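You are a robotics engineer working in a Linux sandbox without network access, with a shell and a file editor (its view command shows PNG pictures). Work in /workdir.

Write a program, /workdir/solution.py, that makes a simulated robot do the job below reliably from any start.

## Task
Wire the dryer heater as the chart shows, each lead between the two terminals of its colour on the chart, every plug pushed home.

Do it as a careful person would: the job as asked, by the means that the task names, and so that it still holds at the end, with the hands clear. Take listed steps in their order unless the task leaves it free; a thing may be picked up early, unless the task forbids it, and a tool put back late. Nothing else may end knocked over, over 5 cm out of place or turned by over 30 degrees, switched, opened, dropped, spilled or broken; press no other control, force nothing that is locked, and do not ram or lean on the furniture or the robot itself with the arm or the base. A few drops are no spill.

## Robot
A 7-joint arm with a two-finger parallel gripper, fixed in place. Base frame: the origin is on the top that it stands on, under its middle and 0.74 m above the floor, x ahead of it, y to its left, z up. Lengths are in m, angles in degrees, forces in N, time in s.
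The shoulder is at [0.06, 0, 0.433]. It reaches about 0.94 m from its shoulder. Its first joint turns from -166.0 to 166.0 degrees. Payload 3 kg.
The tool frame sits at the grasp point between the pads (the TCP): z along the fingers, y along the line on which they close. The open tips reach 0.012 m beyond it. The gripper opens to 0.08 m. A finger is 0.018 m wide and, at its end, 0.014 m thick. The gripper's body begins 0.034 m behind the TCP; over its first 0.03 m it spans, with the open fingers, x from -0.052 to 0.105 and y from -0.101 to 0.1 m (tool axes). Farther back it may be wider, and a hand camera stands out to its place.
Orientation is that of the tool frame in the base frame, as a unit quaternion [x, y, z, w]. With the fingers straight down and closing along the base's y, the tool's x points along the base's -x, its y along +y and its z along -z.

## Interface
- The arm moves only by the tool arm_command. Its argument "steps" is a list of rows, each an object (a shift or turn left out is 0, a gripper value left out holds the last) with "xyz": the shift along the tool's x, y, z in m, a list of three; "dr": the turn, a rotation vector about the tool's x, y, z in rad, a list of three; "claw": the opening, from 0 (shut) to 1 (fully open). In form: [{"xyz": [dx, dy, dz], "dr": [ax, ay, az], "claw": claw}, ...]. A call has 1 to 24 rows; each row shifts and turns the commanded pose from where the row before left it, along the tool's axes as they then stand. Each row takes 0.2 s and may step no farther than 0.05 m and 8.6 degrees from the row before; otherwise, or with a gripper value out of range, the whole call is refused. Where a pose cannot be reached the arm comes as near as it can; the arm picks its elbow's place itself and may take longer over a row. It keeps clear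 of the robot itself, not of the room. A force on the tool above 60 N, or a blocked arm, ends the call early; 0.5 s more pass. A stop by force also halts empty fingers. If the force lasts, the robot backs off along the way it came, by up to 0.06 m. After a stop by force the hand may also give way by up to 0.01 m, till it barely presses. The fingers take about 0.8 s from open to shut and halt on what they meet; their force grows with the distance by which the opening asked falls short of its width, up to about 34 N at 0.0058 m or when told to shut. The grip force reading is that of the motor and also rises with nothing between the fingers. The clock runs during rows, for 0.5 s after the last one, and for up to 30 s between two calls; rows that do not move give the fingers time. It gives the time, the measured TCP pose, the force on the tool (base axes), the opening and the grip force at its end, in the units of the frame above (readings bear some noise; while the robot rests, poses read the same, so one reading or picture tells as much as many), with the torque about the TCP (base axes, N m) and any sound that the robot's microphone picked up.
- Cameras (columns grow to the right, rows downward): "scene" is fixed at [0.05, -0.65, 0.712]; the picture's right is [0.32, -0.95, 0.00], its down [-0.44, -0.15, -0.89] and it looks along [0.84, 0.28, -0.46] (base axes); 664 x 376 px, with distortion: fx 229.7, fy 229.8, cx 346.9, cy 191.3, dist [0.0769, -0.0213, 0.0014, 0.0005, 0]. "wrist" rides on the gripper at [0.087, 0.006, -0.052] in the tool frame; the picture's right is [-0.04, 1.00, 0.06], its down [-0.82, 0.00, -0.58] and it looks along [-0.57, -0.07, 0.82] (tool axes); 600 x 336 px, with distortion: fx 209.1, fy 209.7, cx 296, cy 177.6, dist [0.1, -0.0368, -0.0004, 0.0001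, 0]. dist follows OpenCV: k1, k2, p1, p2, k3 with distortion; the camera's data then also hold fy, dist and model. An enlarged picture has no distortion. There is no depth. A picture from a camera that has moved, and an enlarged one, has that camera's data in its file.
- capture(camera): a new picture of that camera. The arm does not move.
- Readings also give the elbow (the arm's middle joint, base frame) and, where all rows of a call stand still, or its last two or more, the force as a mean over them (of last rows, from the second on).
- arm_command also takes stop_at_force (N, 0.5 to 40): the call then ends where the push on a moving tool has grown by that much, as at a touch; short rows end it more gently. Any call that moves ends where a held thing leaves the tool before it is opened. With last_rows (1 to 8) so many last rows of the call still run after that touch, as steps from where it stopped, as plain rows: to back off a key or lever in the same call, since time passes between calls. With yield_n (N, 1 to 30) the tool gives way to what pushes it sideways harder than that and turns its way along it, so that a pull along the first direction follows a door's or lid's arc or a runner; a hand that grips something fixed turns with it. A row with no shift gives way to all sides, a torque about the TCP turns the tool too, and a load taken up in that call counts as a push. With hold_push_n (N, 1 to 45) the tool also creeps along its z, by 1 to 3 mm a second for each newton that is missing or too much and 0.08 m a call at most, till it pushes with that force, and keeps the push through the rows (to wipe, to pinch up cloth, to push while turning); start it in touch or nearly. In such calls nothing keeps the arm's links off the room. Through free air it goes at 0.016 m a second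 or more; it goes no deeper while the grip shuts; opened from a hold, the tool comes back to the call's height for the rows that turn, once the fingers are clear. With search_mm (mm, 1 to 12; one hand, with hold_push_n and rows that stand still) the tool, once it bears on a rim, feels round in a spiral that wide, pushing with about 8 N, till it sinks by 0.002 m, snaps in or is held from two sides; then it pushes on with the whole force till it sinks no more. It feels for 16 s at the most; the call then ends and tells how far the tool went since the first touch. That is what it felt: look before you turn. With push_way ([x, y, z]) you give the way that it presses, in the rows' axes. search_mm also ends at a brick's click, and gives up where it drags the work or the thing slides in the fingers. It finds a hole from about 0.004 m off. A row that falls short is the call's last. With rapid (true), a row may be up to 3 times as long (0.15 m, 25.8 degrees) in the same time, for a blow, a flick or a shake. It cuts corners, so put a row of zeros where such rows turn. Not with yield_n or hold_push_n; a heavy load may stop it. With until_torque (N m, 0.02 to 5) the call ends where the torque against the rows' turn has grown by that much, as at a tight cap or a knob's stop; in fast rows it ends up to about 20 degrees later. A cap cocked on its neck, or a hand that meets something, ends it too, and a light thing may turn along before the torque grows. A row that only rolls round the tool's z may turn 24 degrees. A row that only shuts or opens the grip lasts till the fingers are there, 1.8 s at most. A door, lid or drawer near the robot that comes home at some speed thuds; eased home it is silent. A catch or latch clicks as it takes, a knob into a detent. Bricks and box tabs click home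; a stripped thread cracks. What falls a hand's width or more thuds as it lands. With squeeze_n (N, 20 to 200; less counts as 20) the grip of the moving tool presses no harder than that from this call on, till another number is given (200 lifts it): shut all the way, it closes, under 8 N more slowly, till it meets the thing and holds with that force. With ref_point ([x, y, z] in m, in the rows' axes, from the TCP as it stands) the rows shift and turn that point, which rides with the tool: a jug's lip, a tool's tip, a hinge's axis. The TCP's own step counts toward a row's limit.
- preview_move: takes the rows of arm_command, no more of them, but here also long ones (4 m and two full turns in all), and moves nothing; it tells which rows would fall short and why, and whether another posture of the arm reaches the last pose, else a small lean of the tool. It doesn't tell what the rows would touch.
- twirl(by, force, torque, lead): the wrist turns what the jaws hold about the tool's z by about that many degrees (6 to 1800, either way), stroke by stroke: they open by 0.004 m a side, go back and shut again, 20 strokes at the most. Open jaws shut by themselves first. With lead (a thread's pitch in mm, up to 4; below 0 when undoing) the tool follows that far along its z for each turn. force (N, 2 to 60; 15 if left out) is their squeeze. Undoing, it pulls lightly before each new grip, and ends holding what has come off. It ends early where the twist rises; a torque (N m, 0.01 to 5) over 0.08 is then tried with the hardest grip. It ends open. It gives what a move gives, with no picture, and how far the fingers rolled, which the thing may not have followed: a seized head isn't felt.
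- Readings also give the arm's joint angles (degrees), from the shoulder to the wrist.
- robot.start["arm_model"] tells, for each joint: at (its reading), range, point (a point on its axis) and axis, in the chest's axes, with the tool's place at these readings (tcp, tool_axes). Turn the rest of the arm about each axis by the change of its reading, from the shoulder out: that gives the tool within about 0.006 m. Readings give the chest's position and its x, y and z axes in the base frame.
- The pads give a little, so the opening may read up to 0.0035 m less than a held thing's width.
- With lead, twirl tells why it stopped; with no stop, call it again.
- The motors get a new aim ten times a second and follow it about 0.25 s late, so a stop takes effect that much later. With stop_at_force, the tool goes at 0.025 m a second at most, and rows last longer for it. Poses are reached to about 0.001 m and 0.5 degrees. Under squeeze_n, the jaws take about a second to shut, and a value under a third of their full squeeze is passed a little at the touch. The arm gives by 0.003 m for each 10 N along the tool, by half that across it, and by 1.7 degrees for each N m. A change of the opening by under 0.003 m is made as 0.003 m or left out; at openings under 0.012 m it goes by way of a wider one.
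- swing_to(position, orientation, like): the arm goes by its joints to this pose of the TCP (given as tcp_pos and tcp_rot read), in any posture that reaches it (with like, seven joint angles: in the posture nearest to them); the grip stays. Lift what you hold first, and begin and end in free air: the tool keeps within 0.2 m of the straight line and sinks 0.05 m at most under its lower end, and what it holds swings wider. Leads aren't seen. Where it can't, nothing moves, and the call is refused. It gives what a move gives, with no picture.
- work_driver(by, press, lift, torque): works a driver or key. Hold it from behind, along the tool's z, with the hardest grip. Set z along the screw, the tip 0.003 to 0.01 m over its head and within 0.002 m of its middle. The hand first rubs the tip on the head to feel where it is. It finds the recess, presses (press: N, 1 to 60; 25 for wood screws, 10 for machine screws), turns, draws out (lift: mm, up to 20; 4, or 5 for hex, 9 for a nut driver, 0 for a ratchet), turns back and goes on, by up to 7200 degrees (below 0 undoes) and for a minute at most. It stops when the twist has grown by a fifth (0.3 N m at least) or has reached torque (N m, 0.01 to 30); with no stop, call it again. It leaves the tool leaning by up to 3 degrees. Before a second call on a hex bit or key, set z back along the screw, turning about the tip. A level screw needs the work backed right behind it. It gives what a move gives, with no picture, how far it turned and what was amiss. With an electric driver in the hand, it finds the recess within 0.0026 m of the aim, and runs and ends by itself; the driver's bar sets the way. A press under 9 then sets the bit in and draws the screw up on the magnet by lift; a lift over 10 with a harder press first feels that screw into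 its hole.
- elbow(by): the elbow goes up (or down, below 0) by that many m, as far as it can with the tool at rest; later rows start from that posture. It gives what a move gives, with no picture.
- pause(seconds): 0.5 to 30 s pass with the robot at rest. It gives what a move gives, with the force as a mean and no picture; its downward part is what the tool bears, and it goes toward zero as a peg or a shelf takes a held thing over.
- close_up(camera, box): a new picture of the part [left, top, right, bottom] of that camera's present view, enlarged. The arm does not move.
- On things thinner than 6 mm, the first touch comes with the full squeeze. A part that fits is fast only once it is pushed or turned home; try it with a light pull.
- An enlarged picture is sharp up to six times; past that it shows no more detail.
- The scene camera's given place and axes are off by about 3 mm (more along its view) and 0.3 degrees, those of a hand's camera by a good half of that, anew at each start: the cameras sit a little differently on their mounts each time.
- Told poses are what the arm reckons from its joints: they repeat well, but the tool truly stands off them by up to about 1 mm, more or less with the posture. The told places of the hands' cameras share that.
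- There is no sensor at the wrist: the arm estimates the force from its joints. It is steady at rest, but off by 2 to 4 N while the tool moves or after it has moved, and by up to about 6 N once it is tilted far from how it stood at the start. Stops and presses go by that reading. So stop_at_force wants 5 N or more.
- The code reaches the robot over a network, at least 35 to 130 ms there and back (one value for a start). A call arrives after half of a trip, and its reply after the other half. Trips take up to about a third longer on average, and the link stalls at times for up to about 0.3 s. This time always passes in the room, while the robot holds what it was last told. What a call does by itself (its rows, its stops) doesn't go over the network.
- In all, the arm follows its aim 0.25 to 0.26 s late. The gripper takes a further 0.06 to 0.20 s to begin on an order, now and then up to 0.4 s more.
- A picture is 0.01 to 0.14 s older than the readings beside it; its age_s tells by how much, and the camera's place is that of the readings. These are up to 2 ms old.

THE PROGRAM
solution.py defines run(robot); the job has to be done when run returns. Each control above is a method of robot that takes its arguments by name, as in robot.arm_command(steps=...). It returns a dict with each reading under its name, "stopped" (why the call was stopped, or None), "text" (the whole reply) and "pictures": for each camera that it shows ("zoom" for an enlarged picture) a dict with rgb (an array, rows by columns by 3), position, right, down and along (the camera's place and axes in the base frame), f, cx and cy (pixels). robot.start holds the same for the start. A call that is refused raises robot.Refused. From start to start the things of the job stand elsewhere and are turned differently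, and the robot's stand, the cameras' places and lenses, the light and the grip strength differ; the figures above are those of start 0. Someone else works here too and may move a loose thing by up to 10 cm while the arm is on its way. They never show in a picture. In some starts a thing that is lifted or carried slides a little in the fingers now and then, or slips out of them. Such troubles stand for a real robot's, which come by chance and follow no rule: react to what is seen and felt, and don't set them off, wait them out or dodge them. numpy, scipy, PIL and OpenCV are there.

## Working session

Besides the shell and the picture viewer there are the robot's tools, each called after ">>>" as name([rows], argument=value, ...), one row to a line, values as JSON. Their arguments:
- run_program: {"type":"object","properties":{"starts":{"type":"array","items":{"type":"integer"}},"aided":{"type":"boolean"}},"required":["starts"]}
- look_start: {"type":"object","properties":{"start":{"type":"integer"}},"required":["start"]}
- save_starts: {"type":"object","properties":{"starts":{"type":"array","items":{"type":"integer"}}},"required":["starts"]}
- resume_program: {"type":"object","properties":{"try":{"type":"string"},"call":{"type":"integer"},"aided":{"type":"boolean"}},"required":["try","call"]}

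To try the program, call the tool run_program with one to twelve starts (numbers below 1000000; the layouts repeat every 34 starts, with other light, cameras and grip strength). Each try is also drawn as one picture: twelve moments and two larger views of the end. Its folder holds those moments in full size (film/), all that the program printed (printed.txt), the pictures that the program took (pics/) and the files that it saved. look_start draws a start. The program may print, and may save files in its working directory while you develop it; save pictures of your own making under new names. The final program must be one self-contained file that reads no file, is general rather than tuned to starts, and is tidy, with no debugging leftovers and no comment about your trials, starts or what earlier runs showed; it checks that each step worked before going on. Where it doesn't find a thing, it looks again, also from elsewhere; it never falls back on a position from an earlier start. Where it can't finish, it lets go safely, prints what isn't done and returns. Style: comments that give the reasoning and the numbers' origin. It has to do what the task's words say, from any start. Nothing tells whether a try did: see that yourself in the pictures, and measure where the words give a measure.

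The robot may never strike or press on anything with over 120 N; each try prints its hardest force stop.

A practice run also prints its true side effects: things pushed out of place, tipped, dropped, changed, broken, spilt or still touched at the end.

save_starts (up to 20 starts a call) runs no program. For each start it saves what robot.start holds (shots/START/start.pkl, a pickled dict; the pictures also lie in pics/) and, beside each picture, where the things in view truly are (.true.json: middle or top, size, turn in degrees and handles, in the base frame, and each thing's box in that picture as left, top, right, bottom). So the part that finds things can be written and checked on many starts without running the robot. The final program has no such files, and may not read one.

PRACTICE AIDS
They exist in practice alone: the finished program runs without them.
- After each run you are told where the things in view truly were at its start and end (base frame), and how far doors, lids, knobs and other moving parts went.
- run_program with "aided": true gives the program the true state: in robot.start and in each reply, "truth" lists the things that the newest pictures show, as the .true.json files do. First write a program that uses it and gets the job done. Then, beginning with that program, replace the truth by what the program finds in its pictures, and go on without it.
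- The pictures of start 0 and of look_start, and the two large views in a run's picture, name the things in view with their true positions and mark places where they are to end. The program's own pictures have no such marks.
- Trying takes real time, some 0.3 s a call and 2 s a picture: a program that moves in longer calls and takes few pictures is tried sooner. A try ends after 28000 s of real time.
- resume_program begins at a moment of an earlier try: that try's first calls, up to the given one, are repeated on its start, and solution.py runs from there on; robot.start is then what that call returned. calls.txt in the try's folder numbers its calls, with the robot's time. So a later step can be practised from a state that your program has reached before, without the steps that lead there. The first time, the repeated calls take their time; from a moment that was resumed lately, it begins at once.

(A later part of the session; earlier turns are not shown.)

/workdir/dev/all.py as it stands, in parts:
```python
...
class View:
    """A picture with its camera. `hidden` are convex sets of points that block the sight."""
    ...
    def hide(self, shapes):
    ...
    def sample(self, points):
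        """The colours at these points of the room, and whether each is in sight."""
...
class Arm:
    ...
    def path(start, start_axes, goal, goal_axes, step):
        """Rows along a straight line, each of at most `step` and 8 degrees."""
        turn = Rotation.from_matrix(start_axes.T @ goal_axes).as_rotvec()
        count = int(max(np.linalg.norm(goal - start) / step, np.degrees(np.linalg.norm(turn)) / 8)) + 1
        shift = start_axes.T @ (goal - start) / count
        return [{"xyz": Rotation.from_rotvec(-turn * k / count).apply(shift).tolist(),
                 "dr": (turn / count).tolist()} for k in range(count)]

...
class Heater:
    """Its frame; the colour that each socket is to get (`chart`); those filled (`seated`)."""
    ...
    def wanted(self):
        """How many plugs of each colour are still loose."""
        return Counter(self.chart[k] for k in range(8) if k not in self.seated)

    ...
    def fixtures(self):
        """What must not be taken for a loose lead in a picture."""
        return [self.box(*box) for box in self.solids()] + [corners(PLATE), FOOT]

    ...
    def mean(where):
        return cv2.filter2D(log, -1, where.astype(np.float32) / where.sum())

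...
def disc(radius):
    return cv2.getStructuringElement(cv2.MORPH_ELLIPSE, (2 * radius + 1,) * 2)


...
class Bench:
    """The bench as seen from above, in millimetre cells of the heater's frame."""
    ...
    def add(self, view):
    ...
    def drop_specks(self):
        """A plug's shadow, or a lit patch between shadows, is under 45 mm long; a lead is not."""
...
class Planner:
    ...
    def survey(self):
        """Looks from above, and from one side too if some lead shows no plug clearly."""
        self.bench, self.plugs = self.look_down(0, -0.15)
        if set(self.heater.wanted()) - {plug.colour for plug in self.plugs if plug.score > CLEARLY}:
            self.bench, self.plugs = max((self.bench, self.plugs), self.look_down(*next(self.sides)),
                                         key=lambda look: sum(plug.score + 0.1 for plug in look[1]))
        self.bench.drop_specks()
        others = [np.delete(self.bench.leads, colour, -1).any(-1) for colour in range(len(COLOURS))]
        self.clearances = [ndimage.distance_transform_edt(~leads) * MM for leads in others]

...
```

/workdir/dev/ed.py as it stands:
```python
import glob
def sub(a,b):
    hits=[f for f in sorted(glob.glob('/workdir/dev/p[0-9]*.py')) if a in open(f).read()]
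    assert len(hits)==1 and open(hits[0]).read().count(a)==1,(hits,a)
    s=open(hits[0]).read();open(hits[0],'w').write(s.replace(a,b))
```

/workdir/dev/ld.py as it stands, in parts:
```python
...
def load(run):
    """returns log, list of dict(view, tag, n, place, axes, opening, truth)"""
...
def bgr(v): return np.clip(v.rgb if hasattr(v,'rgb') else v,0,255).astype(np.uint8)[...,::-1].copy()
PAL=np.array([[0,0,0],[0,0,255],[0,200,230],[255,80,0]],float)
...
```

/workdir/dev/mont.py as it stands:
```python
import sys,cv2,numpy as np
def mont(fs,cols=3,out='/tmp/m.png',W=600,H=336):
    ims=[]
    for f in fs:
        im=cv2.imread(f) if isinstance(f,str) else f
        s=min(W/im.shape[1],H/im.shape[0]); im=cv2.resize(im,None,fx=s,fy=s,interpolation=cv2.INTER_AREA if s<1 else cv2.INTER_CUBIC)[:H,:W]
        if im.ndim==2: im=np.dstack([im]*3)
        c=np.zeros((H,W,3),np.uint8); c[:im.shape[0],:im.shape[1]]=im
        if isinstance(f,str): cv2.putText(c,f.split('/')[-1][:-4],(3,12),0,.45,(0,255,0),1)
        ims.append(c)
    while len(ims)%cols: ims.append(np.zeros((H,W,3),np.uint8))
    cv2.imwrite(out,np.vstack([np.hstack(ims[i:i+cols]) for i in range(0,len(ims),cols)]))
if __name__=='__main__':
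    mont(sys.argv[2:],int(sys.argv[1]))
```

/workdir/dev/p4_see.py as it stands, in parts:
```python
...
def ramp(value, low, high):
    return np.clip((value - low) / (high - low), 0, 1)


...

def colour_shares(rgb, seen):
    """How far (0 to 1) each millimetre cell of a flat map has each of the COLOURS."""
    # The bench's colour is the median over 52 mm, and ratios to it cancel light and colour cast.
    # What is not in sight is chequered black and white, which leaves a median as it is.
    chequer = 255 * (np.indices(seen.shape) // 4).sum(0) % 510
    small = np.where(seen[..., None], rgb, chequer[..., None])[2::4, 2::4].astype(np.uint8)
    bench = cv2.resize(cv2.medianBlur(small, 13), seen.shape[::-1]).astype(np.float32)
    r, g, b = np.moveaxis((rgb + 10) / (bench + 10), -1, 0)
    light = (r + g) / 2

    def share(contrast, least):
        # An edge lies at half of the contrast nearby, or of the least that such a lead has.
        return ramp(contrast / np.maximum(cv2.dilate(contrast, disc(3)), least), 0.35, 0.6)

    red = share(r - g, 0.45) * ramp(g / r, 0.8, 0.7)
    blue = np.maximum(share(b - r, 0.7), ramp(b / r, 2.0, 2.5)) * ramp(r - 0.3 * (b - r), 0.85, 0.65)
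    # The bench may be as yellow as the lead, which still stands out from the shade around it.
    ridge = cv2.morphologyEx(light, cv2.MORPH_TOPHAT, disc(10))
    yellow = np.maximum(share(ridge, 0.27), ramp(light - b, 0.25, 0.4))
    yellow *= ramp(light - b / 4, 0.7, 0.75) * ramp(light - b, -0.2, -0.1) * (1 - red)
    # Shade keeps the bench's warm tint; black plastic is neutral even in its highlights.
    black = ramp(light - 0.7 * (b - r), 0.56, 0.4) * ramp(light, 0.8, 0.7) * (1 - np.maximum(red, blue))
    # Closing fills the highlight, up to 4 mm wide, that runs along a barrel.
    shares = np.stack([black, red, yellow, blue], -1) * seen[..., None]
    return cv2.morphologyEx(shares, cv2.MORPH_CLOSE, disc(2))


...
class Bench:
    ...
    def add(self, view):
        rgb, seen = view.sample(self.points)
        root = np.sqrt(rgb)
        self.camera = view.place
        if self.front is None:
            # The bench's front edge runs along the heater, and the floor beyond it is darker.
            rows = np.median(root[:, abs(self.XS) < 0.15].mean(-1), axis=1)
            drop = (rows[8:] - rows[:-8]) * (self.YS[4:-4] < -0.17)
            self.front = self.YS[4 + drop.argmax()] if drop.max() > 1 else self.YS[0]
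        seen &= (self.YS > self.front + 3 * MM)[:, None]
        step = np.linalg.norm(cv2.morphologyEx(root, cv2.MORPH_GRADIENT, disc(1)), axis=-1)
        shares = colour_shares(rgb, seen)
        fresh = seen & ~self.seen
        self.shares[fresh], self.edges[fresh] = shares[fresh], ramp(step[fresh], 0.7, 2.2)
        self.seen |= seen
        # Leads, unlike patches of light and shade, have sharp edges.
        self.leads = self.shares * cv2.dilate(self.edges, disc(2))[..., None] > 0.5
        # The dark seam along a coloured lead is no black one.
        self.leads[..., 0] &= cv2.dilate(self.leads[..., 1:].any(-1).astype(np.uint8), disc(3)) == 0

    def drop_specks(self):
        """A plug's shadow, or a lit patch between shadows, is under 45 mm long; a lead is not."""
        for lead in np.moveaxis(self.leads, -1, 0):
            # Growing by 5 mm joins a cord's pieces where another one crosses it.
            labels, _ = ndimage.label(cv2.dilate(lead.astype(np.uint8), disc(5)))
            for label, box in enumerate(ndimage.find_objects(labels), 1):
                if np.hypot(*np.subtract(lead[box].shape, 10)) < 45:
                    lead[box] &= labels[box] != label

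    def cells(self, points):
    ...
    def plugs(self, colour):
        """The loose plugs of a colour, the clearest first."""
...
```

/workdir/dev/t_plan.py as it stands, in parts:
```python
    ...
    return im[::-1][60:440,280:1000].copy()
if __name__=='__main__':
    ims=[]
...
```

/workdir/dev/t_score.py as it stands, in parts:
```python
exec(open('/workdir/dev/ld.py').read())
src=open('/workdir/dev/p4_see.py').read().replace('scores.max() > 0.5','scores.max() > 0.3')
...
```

View /tmp/m.png

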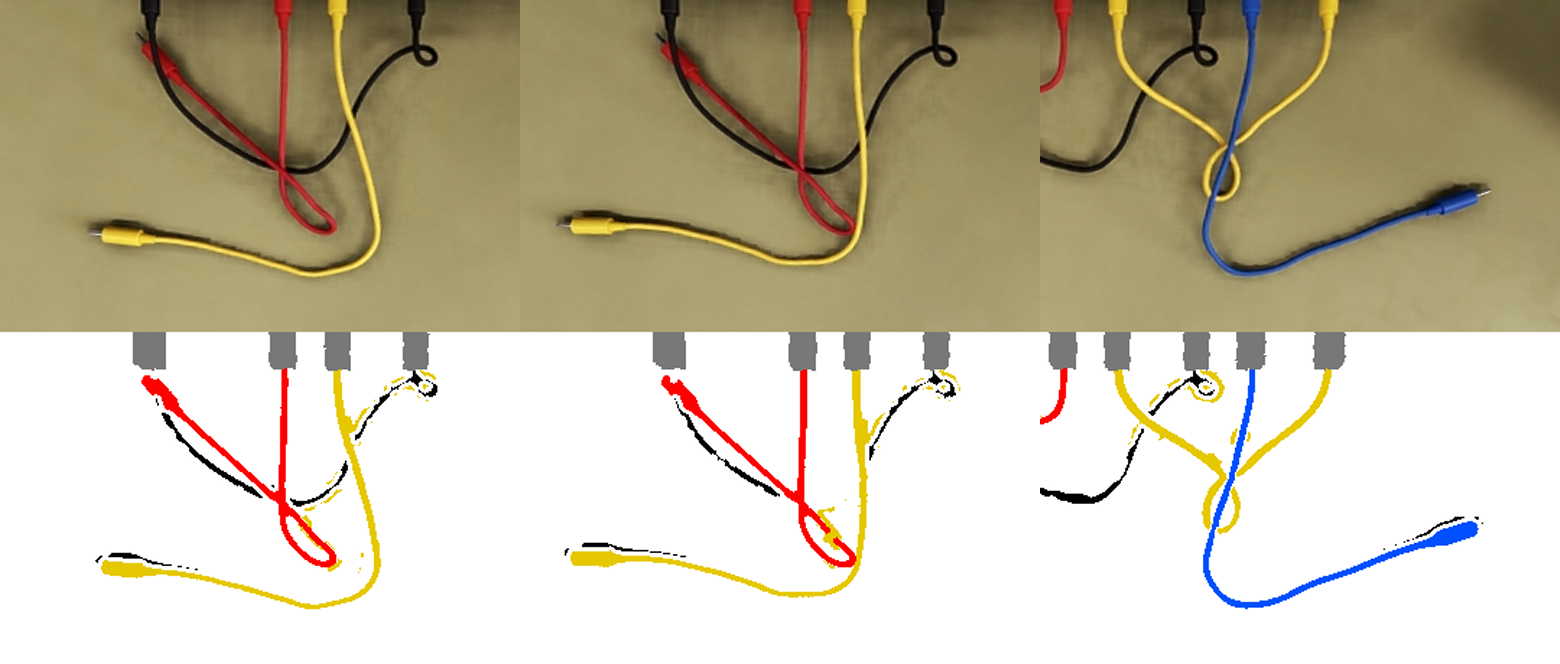

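```bash
cd /workdir; ls runs | sed 's/_start/ /' | awk '{a[$1]=a[$1]" "$2} END{for(k in a) print k":"a[k]}' | sort; ls runs/*/log.pkl | wc -l; ls dev; du -sh runs; df -h . | tail -1
```

```text
002: 1
005: 0
006: 0
007: 0
008: 0
009: 0
010: 0
011: 0 5 9
012: 0
013: 0
014: 0
015: 17 24 43 6
016: 0
017: 1 17 43 6
018: 1 19 21 24 28 33 6 9
019: 33 9
020: 14 19 21 24 28 35 40 51
021: 14
022: 14
39
all.py
drags.py
ed.py
ld.py
lib0.py
lib1.py
mk
mont.py
old1
p1_core.py
p2_arm.py
p3_find.py
p4_see.py
p5_job.py
p6_plan.py
p7_wire.py
rec.py
rg
show.py
t_fing.py
t_fit.py
t_link.py
t_plan.py
t_score.py
tri.py
tx
x1.py
x2.py
x3.py
1.2G	runs
/dev/vda        252G  2.7G   79G   4% /
```

```bash
cd /workdir; cat > dev/t_col.py <<'EOF'
# colour maps of one survey per run:  t_col.py k RUN...   (k: index of survey)
exec(open('/workdir/dev/ld.py').read())
def surveys(run):
    f=f'/tmp/sv_{run}.pkl'
    if not os.path.exists(f):
        L,V=load(run);out=[]
        for v in V:
            if v['tag']=='survey' and v['val'][0]==0: out.append((v['n'],v['view'].__dict__,v['val'][1],V[-1]['K']['h']))
        for o in out: o[1]['rgb']=o[1]['rgb'].astype(np.uint8)
        pickle.dump(out,open(f,'wb'))
    out=[]
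    for n,d,seated,h in pickle.load(open(f,'rb')):
        v=View.__new__(View);v.__dict__=d;v.rgb=v.rgb.astype(np.float32);h=Heater(*h);h.chart=[0,1,1,2,0,3,2,3];h.seated=set(seated)
        out.append((n,v,h))
    return out
def draw(v,h,sl=(slice(130,410),slice(360,920))):
    b=Bench(h);b.add(v.hide(h.fixtures()));b.drop_specks();rgb,seen=v.sample(b.points)
    im=np.full(b.seen.shape+(3,),120,np.uint8);im[b.seen]=255
    for c in range(4): im[b.leads[...,c]]=PAL[c]
    return np.vstack([bgr(rgb[sl][::-1]), im[sl][::-1]])
if __name__=='__main__':
    ims=[]
    for a in sys.argv[1:]:
        run,k=a.split('/')[-1].split(':');S=surveys(run);k=int(k)
        n,v,h=[s for s in S if s[0]==k][0] if k>40 else S[min(k,len(S)-1)]
        im=draw(v,h);cv2.putText(im,f'{run[9:]}@{n}',(4,550),0,.8,(0,160,0),2);ims.append(im)
    mont(ims,4,W=400,H=400)
EOF
python3 dev/t_col.py 020_start14:10 020_start19:5 020_start21:6 020_start35:5 020_start40:2 020_start51:5 019_start33:5 019_start9:5 017_start1:4 017_start17:4 017_start43:4 017_start6:4
```

```text
(no output)
```

View /tmp/m.png

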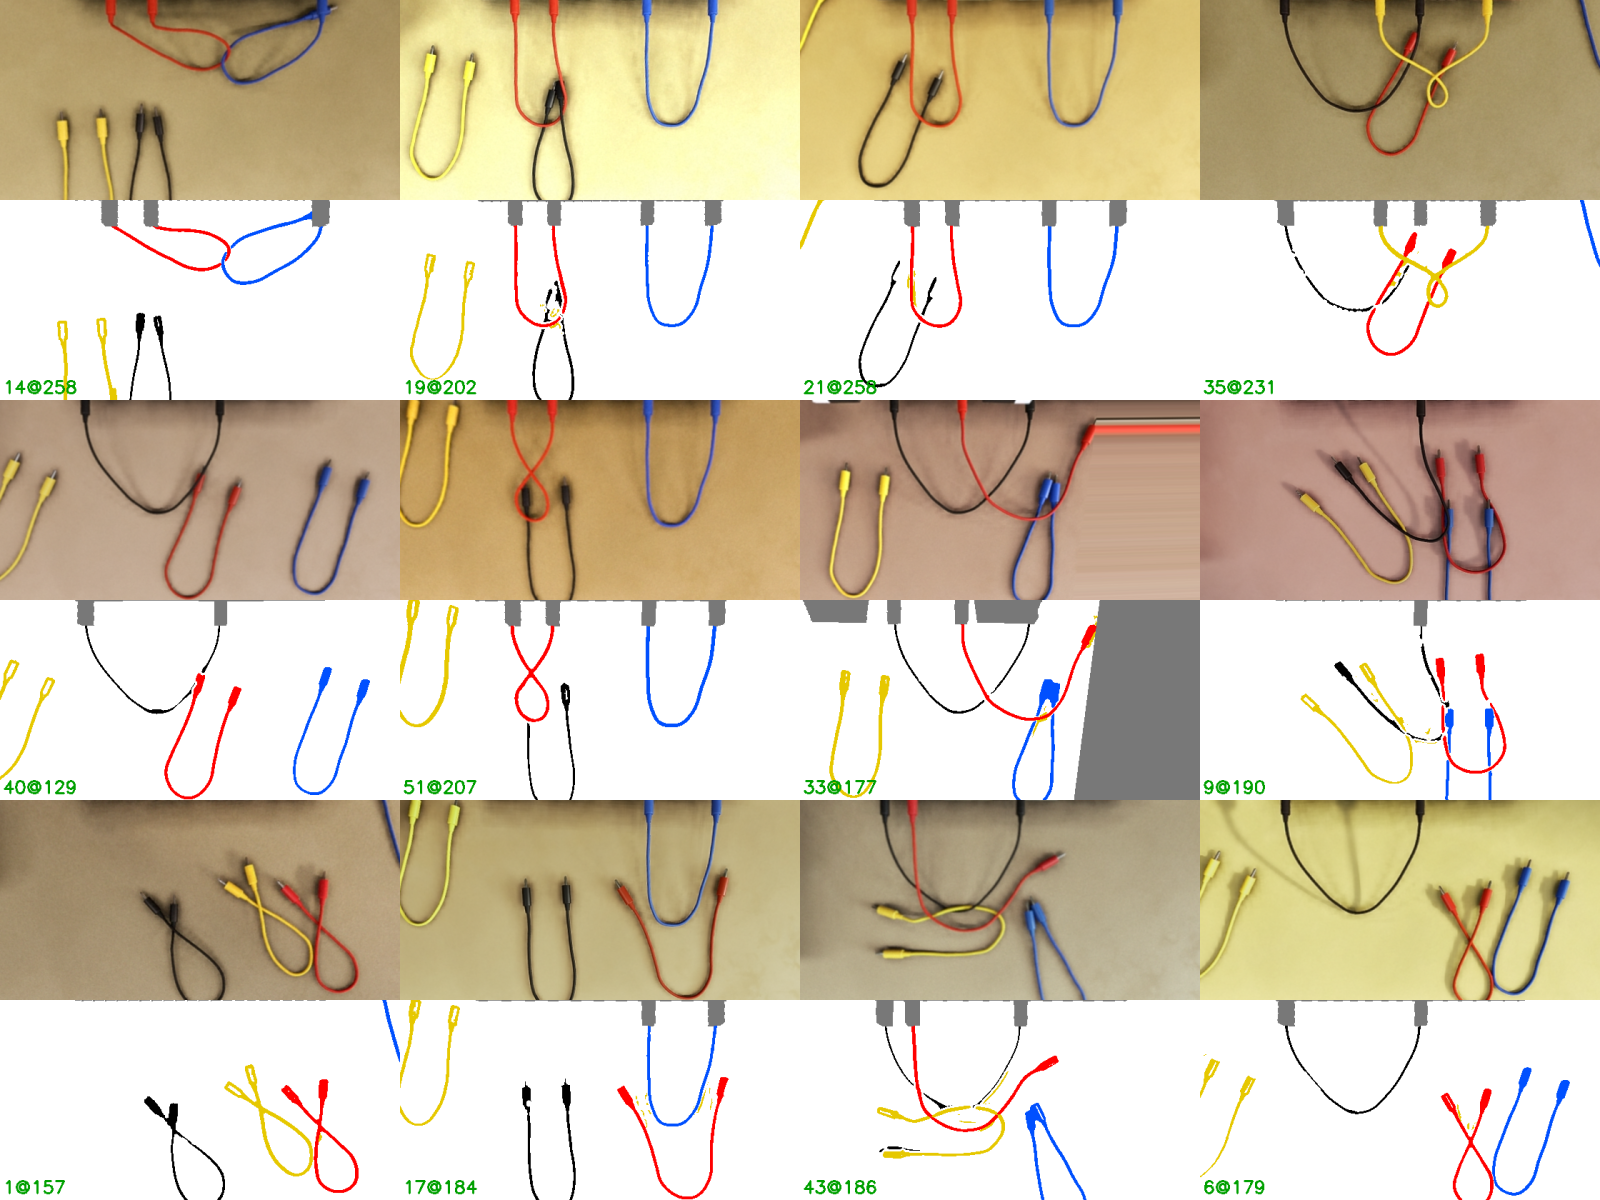

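```bash
cd /workdir; python3 - <<'EOF'
import sys; sys.path.insert(0,'dev')
from t_col import *
ims=[]
for a in '020_start14:10 020_start19:5 020_start21:9 020_start35:5 020_start40:2 020_start51:5 019_start9:5 017_start17:4 017_start43:4 017_start6:4 020_start24:9 020_start28:27'.split():
    run,k=a.split(':');n,v,h=surveys(run)[int(k)]
    B=Bench(h);B.add(v.hide(h.fixtures()));rgb,seen=v.sample(B.points)
    chequer = 255 * (np.indices(seen.shape) // 4).sum(0) % 510
    small = np.where(seen[..., None], rgb, chequer[..., None])[2::4, 2::4].astype(np.uint8)
    bench = cv2.resize(cv2.medianBlur(small, 13), seen.shape[::-1]).astype(np.float32)
    r, g, b = np.moveaxis((rgb + 10) / (bench + 10), -1, 0);light=(r+g)/2
    m=cv2.erode((B.shares[...,2]>.5).astype(np.uint8),disc(1))>0
    print(run[9:],np.median(bench[m],0),'lead',np.median(rgb[m],0).round(),'l-b',np.percentile((light-b)[m],[10,50,90]),'light',np.percentile(light[m],[10,50,90]),'noise',np.percentile((light-b)[seen&(B.shares.max(-1)<.01)&(B.YS>-.22)[:,None]],[90,99]))
    sl=(slice(130,410),slice(360,920))
    ims.append(np.vstack([cv2.applyColorMap(np.clip(128+x[sl][::-1]*400,0,255).astype(np.uint8),cv2.COLORMAP_JET) for x in (np.minimum(r,g)-b,light-1)]))
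mont(ims,4,W=400,H=400)
EOF
```

```text
14 [174. 151.  95.] lead [185. 163.  76.] l-b [-0.07  0.09  0.55] light [1.05 1.14 1.36] noise [0.02 0.07]
19 [234. 221. 141.] lead [255. 254. 112.] l-b [-0.05  0.33  0.48] light [1.02 1.1  1.14] noise [0.02 0.07]
21 [204. 173.  98.] lead [238. 222.  85.] l-b [-0.04  0.32  0.45] light [1.02 1.2  1.35] noise [0.02 0.08]
35 [142. 118.  70.] lead [231. 203.  74.] l-b [0.32 0.52 0.63] light [1.1  1.53 1.8 ] noise [0.02 0.08]
40 [176. 148. 117.] lead [217. 194.  93.] l-b [-0.1   0.47  0.55] light [1.08 1.22 1.35] noise [0.01 0.06]
51 [179.  137.5  72. ] lead [239. 196.  64.] l-b [-0.08  0.51  0.61] light [1.1  1.3  1.66] noise [0.03 0.09]
9 [173. 132. 115.] lead [195. 160.  80.] l-b [-0.05  0.47  0.64] light [1.04 1.12 1.28] noise [0.01 0.08]
17 [172. 149. 104.] lead [206. 200. 104.] l-b [-0.01  0.25  0.48] light [1.   1.24 1.59] noise [0.02 0.1 ]
43 [159. 140. 112.] lead [171. 155. 110.] l-b [-0.09  0.11  0.63] light [1.02 1.1  1.34] noise [0.01 0.09]
6 [204. 192. 110.] lead [226. 215. 129.] l-b [-0.15 -0.01  0.33] light [1.03 1.12 1.19] noise [0.05 0.17]
24 [133. 119.  76.] lead [217. 187.  79.] l-b [-0.09  0.45  0.65] light [1.04 1.33 1.73] noise [0.02 0.09]
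28 [222. 173. 158.] lead [242. 205.  99.] l-b [0.2  0.47 0.58] light [0.97 1.12 1.19] noise [0.01 0.08]
```

View /tmp/m.png

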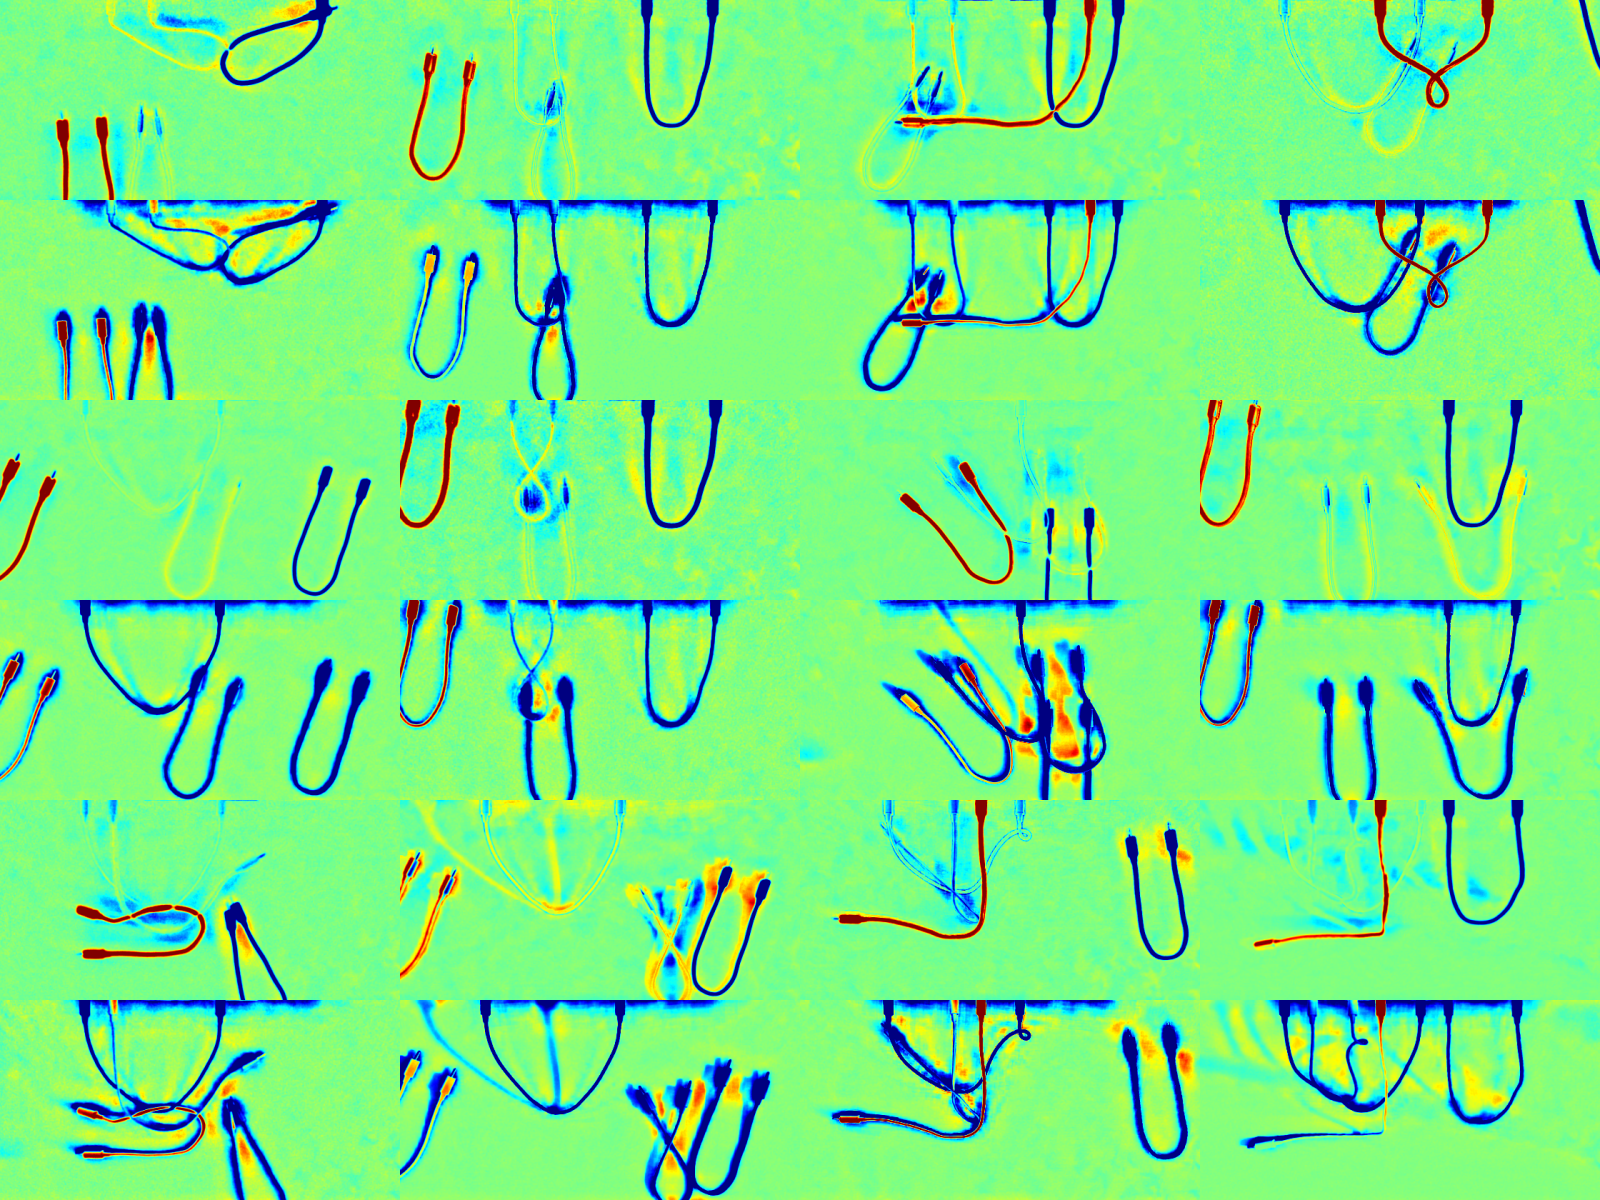

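```bash
cd /workdir; cp -r dev/p*.py /tmp/; mkdir -p dev/old2; cp dev/p*.py dev/old2/; cd dev; python3 - <<'EOF'
from ed import sub
sub('''    # The bench may be as yellow as the lead, which still stands out from the shade around it.
    ridge = cv2.morphologyEx(light, cv2.MORPH_TOPHAT, disc(10))
    yellow = np.maximum(share(ridge, 0.27), ramp(light - b, 0.25, 0.4))
    yellow *= ramp(light - b / 4, 0.7, 0.75) * ramp(light - b, -0.2, -0.1) * (1 - red)
''','''    # The camera flattens colours near white. On a yellowish bench a faint tint has to do, where
    # it also stands out from the shade around it.
    tint = cv2.morphologyEx(np.minimum(r, g) - b, cv2.MORPH_CLOSE, disc(3))
    tint /= np.clip((245 - bench[..., 2]) / 130, 0.15, 1)
    ridge = share(cv2.morphologyEx(light, cv2.MORPH_TOPHAT, disc(10)), 0.27)
    yellow = np.maximum(ridge * ramp(tint, 0.03, 0.09), ramp(tint, 0.22, 0.36))
    yellow *= ramp(light - b / 4, 0.68, 0.73) * (1 - red)
''')
sub('''        # The dark seam along a coloured lead is no black one.
        self.leads[..., 0] &= cv2.dilate(self.leads[..., 1:].any(-1).astype(np.uint8), disc(3)) == 0

    def drop_specks(self):
        """A plug's shadow, or a lit patch between shadows, is under 45 mm long; a lead is not."""
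        for lead in np.moveaxis(self.leads, -1, 0):
            # Growing by 5 mm joins a cord's pieces where another one crosses it.
            labels, _ = ndimage.label(cv2.dilate(lead.astype(np.uint8), disc(5)))
            for label, box in enumerate(ndimage.find_objects(labels), 1):
                if np.hypot(*np.subtract(lead[box].shape, 10)) < 45:
                    lead[box] &= labels[box] != label
''','''
    def drop_shadows(self):
        """Clears the map of what is under 45 mm long or is a dark seam along a coloured lead."""
        black = self.leads[..., 0].copy()
        self.leads[..., 0] &= ~grow(self.leads[..., 1:].any(-1), 6)
        for lead in np.moveaxis(self.leads, -1, 0):
            # Growing by 9 mm joins a cord's pieces where another one crosses it.
            labels, _ = ndimage.label(grow(lead, 9))
            for label, box in enumerate(ndimage.find_objects(labels), 1):
                if np.hypot(*np.subtract(lead[box].shape, 18)) < 45:
                    lead[box] &= labels[box] != label
        self.leads[..., 0] = black & grow(self.leads[..., 0], 9)
''')
sub("self.bench.drop_specks()","self.bench.drop_shadows()")
sub('''def colour_shares(rgb, seen):''','''def grow(mask, radius):
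    return cv2.dilate(mask.astype(np.uint8), disc(radius)) > 0


def colour_shares(rgb, seen):''')
EOF
sed -i 's/drop_specks/drop_shadows/' t_col.py
cat > t_score.py <<'EOF'
# plug scores, old2 against current
import sys; sys.path.insert(0,'/workdir/dev')
from t_col import *
import t_col
var={'old':open('/workdir/dev/old2/p4_see.py').read(),'new':open('/workdir/dev/p4_see.py').read()}
B={}
for k,s in var.items(): g=dict(vars(t_col));exec(s,g);B[k]=g['Bench'];B[k].trace=lambda *a:[]
cols=eval(sys.argv[1]);T={k:[] for k in var};F={k:[] for k in var}
for run in sys.argv[2:]:
    for n,v,h in surveys(run.split('/')[-1])[:30:3]:
        S={}
        for k in var:
            b=B[k](h);b.add(v.hide(h.fixtures()));S[k]=[]
            for c,m in h.wanted().items():
                if c in cols: s=[p.score for p in b.plugs(c)]+[0]*3;T[k]+=s[:m];F[k].append(s[m]);S[k]+=s[:m]
        if S['old'] and np.subtract(S['old'],S['new']).max()>.1: print(run,n,np.array(S['old']),np.array(S['new']))
for k in var: print(k,'true',np.histogram(T[k],[0,.5,.6,.7,.8,.9,2])[0],'false',np.histogram(F[k],[0,.5,.6,.7,.8,2])[0])
EOF
cd ..; time python3 dev/t_score.py "[2]" runs/017_* runs/019_* runs/020_* runs/016_*; python3 dev/t_col.py 020_start24:305 020_start19:5 020_start21:6 020_start35:5 020_start40:2 020_start51:5 020_start24:363 019_start9:5 020_start28:671 017_start17:4 017_start43:4 017_start6:4
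```

```text
runs/017_start6 48 [1.   0.91] [0 0]
runs/017_start6 143 [0.99 0.89] [0 0]
runs/017_start6 256 [0.96 0.95] [0 0]
runs/020_start28 52 [0.99 0.95] [0.83 0.67]
runs/020_start28 155 [0.99 0.96] [0.95 0.76]
old true [ 9  2  2  4 12 95] false [65  2  2  4  0]
new true [14  2  3  4 11 90] false [72  1  0  0  0]
real	0m53.324s
user	0m52.761s
sys	0m1.547s
```

View /tmp/m.png

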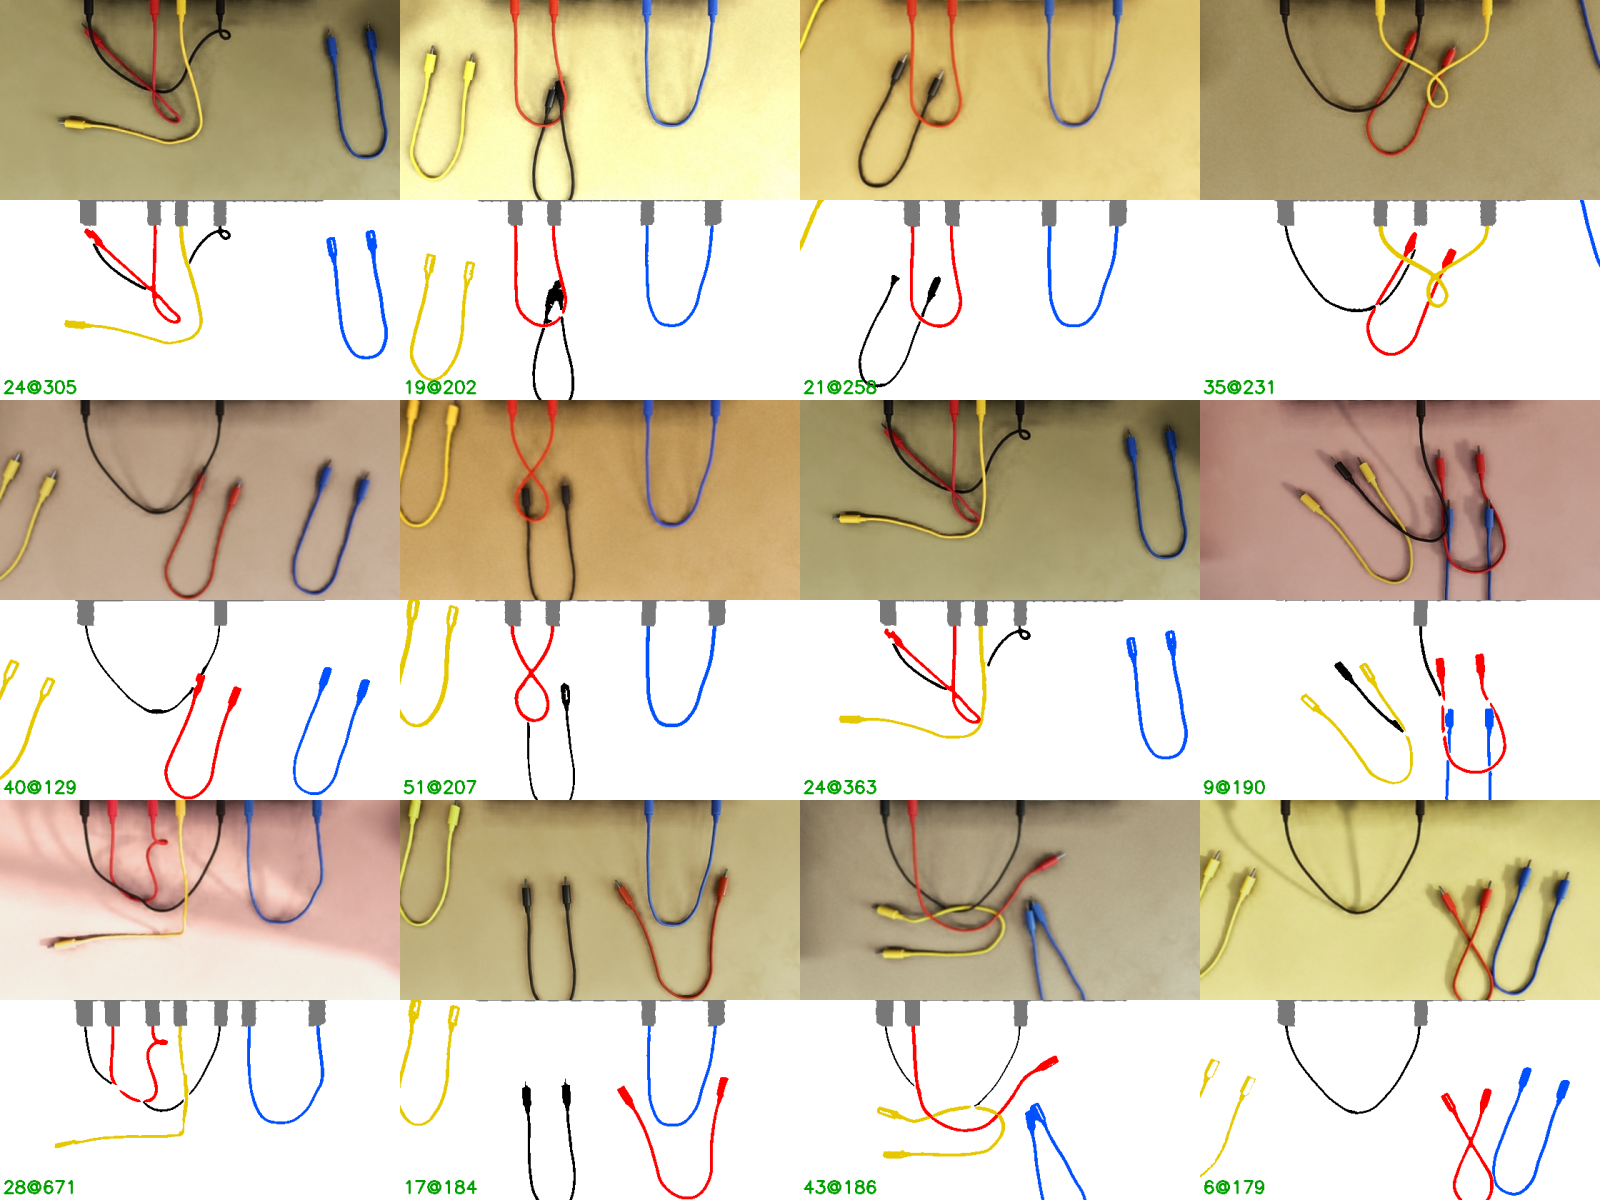

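```bash
cd /workdir/dev; python3 - <<'EOF'
from ed import sub
sub('''    # The camera flattens colours near white. On a yellowish bench a faint tint has to do, where
    # it also stands out from the shade around it.
    tint = cv2.morphologyEx(np.minimum(r, g) - b, cv2.MORPH_CLOSE, disc(3))
    tint /= np.clip((245 - bench[..., 2]) / 130, 0.15, 1)
    ridge = share(cv2.morphologyEx(light, cv2.MORPH_TOPHAT, disc(10)), 0.27)
    yellow = np.maximum(ridge * ramp(tint, 0.03, 0.09), ramp(tint, 0.22, 0.36))
    yellow *= ramp(light - b / 4, 0.68, 0.73) * (1 - red)
''','''    # The camera flattens colours near white. On a yellowish bench only a lead's rims may be
    # tinted; its middle then counts where it stands out from the shade around it.
    tint = (np.minimum(r, g) - b) / np.clip((245 - bench[..., 2]) / 130, 0.15, 1)
    ridge = share(cv2.morphologyEx(light, cv2.MORPH_TOPHAT, disc(10)), 0.27)
    ridge *= ramp(cv2.dilate(tint, disc(4)), 0.12, 0.2) * ramp(light - b, -0.2, -0.1)
    yellow = np.maximum(ridge, ramp(tint, 0.2, 0.34)) * ramp(light - b / 4, 0.68, 0.73) * (1 - red)
''')
sub('''        black = self.leads[..., 0].copy()
        self.leads[..., 0] &= ~grow(self.leads[..., 1:].any(-1), 6)
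        for lead in np.moveaxis(self.leads, -1, 0):
            # Growing by 9 mm joins a cord's pieces where another one crosses it.
            labels, _ = ndimage.label(grow(lead, 9))
            for label, box in enumerate(ndimage.find_objects(labels), 1):
                if np.hypot(*np.subtract(lead[box].shape, 18)) < 45:
                    lead[box] &= labels[box] != label
        self.leads[..., 0] = black & grow(self.leads[..., 0], 9)
''','''        black, coloured = self.leads[..., 0].copy(), self.leads[..., 1:].any(-1)
        self.leads[..., 0] &= ~grow(coloured, 3)
        for colour, lead in enumerate(np.moveaxis(self.leads, -1, 0)):
            # Growing by 6 mm joins a cord's pieces where another one crosses it.
            labels, _ = ndimage.label(grow(lead, 6))
            cores = labels * (lead if colour else lead & ~grow(coloured, 6))
            lead &= np.isin(labels, [label for label, box in enumerate(ndimage.find_objects(cores), 1)
                                     if box and np.hypot(*lead[box].shape) > 45])
        self.leads[..., 0] = black & grow(self.leads[..., 0], 8)
''')
EOF
cd ..; time python3 dev/t_score.py "[2]" runs/017_* runs/019_* runs/020_* runs/016_*; python3 dev/t_col.py 020_start24:305 020_start28:52 020_start40:2 020_start51:5 020_start24:363 019_start9:5 020_start28:671 017_start6:4
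```

```text
old true [ 9  2  2  4 12 95] false [65  2  2  4  0]
new true [ 9  2  1  2 15 95] false [71  1  1  0  0]
real	0m50.410s
user	0m49.964s
sys	0m1.404s
```

View /tmp/m.png

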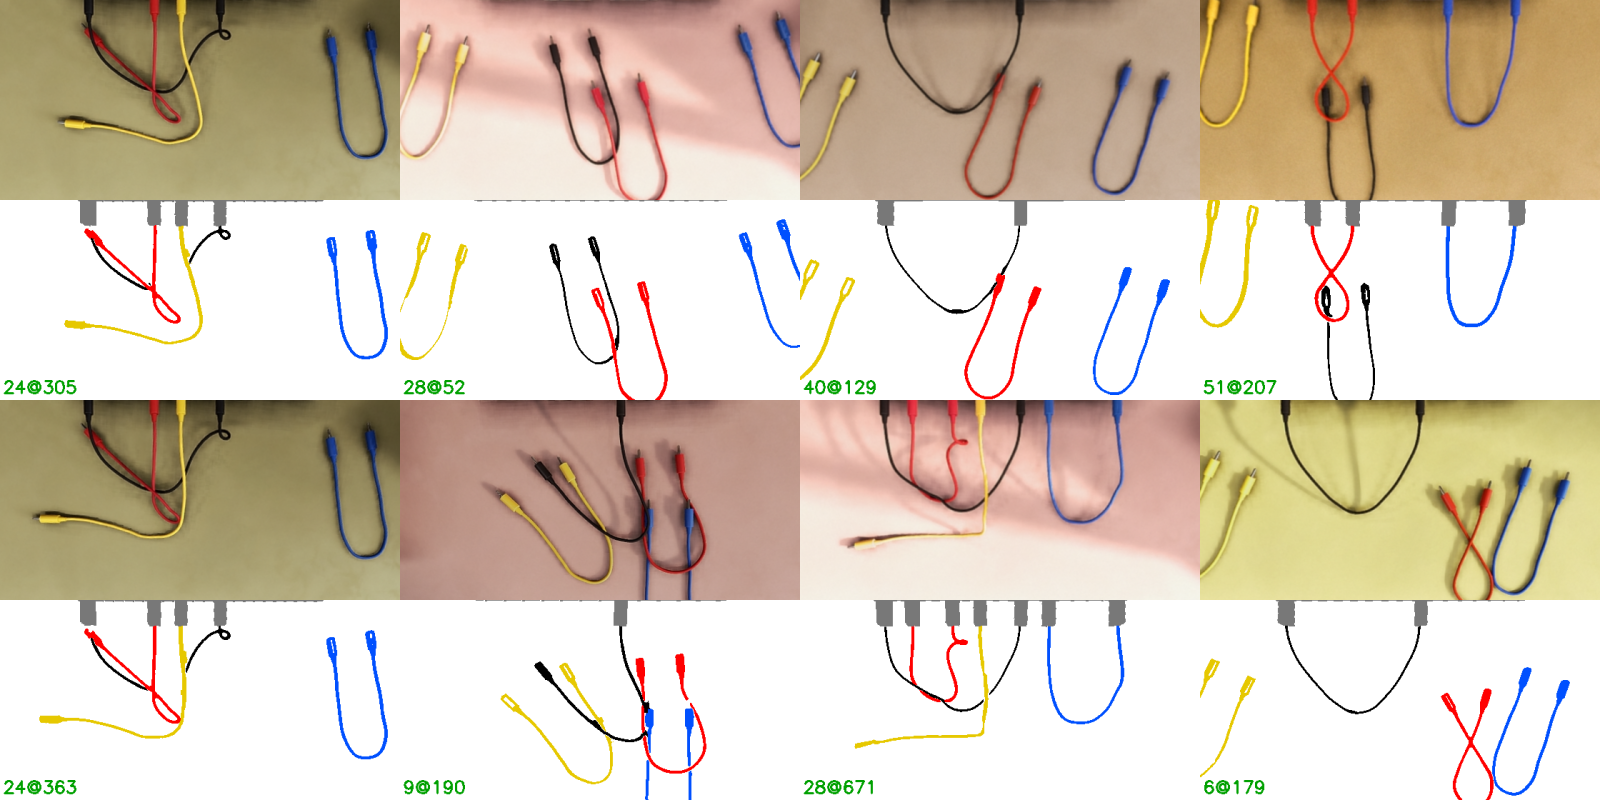

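```bash
cd /workdir/dev; python3 - <<'EOF'
from ed import sub
sub('''        root = np.sqrt(rgb)
        self.camera = view.place''','''        self.camera = view.place''')
sub("rows = np.median(root[:, abs(self.XS) < 0.15].mean(-1), axis=1)","rows = np.median(np.sqrt(rgb[:, abs(self.XS) < 0.15]).mean(-1), axis=1)")
sub("cv2.morphologyEx(root, cv2.MORPH_GRADIENT, disc(1))","cv2.morphologyEx(evened(rgb), cv2.MORPH_GRADIENT, disc(1))")
sub('''def colour_shares(rgb, seen):''','''def evened(rgb):
    """Tones in which an edge is about as strong in shade and in glare as in plain light."""
    return np.sqrt(rgb) + 7 * ramp(rgb, 180, 255)


def colour_shares(rgb, seen):''')
EOF
cd ..; python3 - <<'EOF'
import sys; sys.path.insert(0,'dev')
from t_col import *
ims=[]
for n,v,h in surveys('020_start28')[5:46:4]:
    b=Bench(h);b.add(v.hide(h.fixtures()));print(n,[round(float(p.score),2) for p in b.plugs(2)],end='; ')
    sl=(slice(170,290),slice(400,600))
    if len(ims)<12: ims+= [bgr(v.sample(b.points)[0][sl][::-1]), cv2.cvtColor((b.shares[sl][::-1,:,2]*255).astype(np.uint8),cv2.COLOR_GRAY2BGR), cv2.cvtColor((b.edges[sl][::-1]*255).astype(np.uint8),cv2.COLOR_GRAY2BGR)]
mont(ims,6,W=260,H=156)
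EOF
```

```text
237 [1.0]; 313 [0.75]; 394 [1.0]; 468 [0.64]; 556 []; 637 []; 707 [0.75]; 780 [0.63]; 849 [0.79]; 926 []; 1003 [0.5]; 
```

View /tmp/m.png

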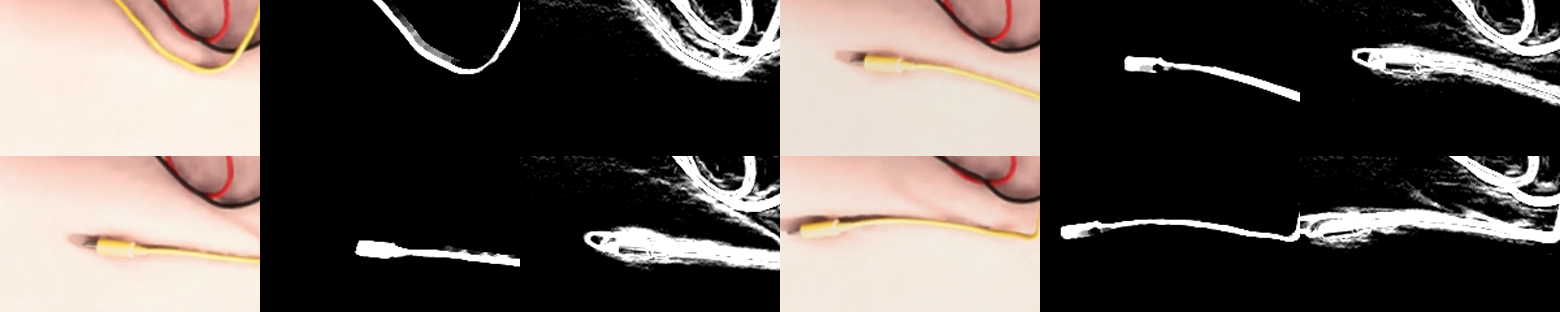

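```bash
cd /workdir/dev; python3 - <<'EOF'
from ed import sub
sub('''    tint = (np.minimum(r, g) - b) / np.clip((245 - bench[..., 2]) / 130, 0.15, 1)
''','''    tint = np.minimum(r, g) - b - 0.2 * np.maximum(1 - g, 0)
    tint /= np.clip((230 - bench[..., 2]) / 120, 0.1, 1)
''')
sub("scores.max() > 0.5","scores.max() > 0.42")
EOF
cd ..; python3 - <<'EOF'
import sys; sys.path.insert(0,'dev')
from t_col import *
for n,v,h in surveys('020_start28')[5:46:4]:
    b=Bench(h);b.add(v.hide(h.fixtures()));print(n,[round(float(p.score),2) for p in b.plugs(2)],end='; ')
EOF
sed -i 's/\[0,.5,.6,.7,.8,2\]/[0,.42,.5,.6,.7,.8,2]/;s/\[0,.5,.6,.7,.8,.9,2\]/[0,.42,.5,.6,.7,.8,.9,2]/' dev/t_score.py; python3 dev/t_score.py "[0,1,2,3]" runs/017_* runs/019_* runs/020_* runs/016_*
```

```text
237 [1.0]; 313 [0.93]; 394 [1.0]; 468 [0.91]; 556 [0.52]; 637 [0.55]; 707 [0.89]; 780 [0.8]; 849 [0.84]; 926 []; 1003 [0.51]; runs/017_start6 48 [1.   0.97 0.98 0.97 1.   0.91 0.98 0.96] [1.   0.97 0.98 0.97 0.86 0.8  0.98 0.96]
runs/017_start6 143 [1.   1.   0.98 0.99 0.89 0.99 0.99] [1.   1.   0.98 0.98 0.79 0.99 0.99]
old true [ 22   0   3   5  25  45 302] false [219   0   4   6   4   1]
new true [ 14   2   3   3  23  47 310] false [220   6   2   4   1   1]
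```

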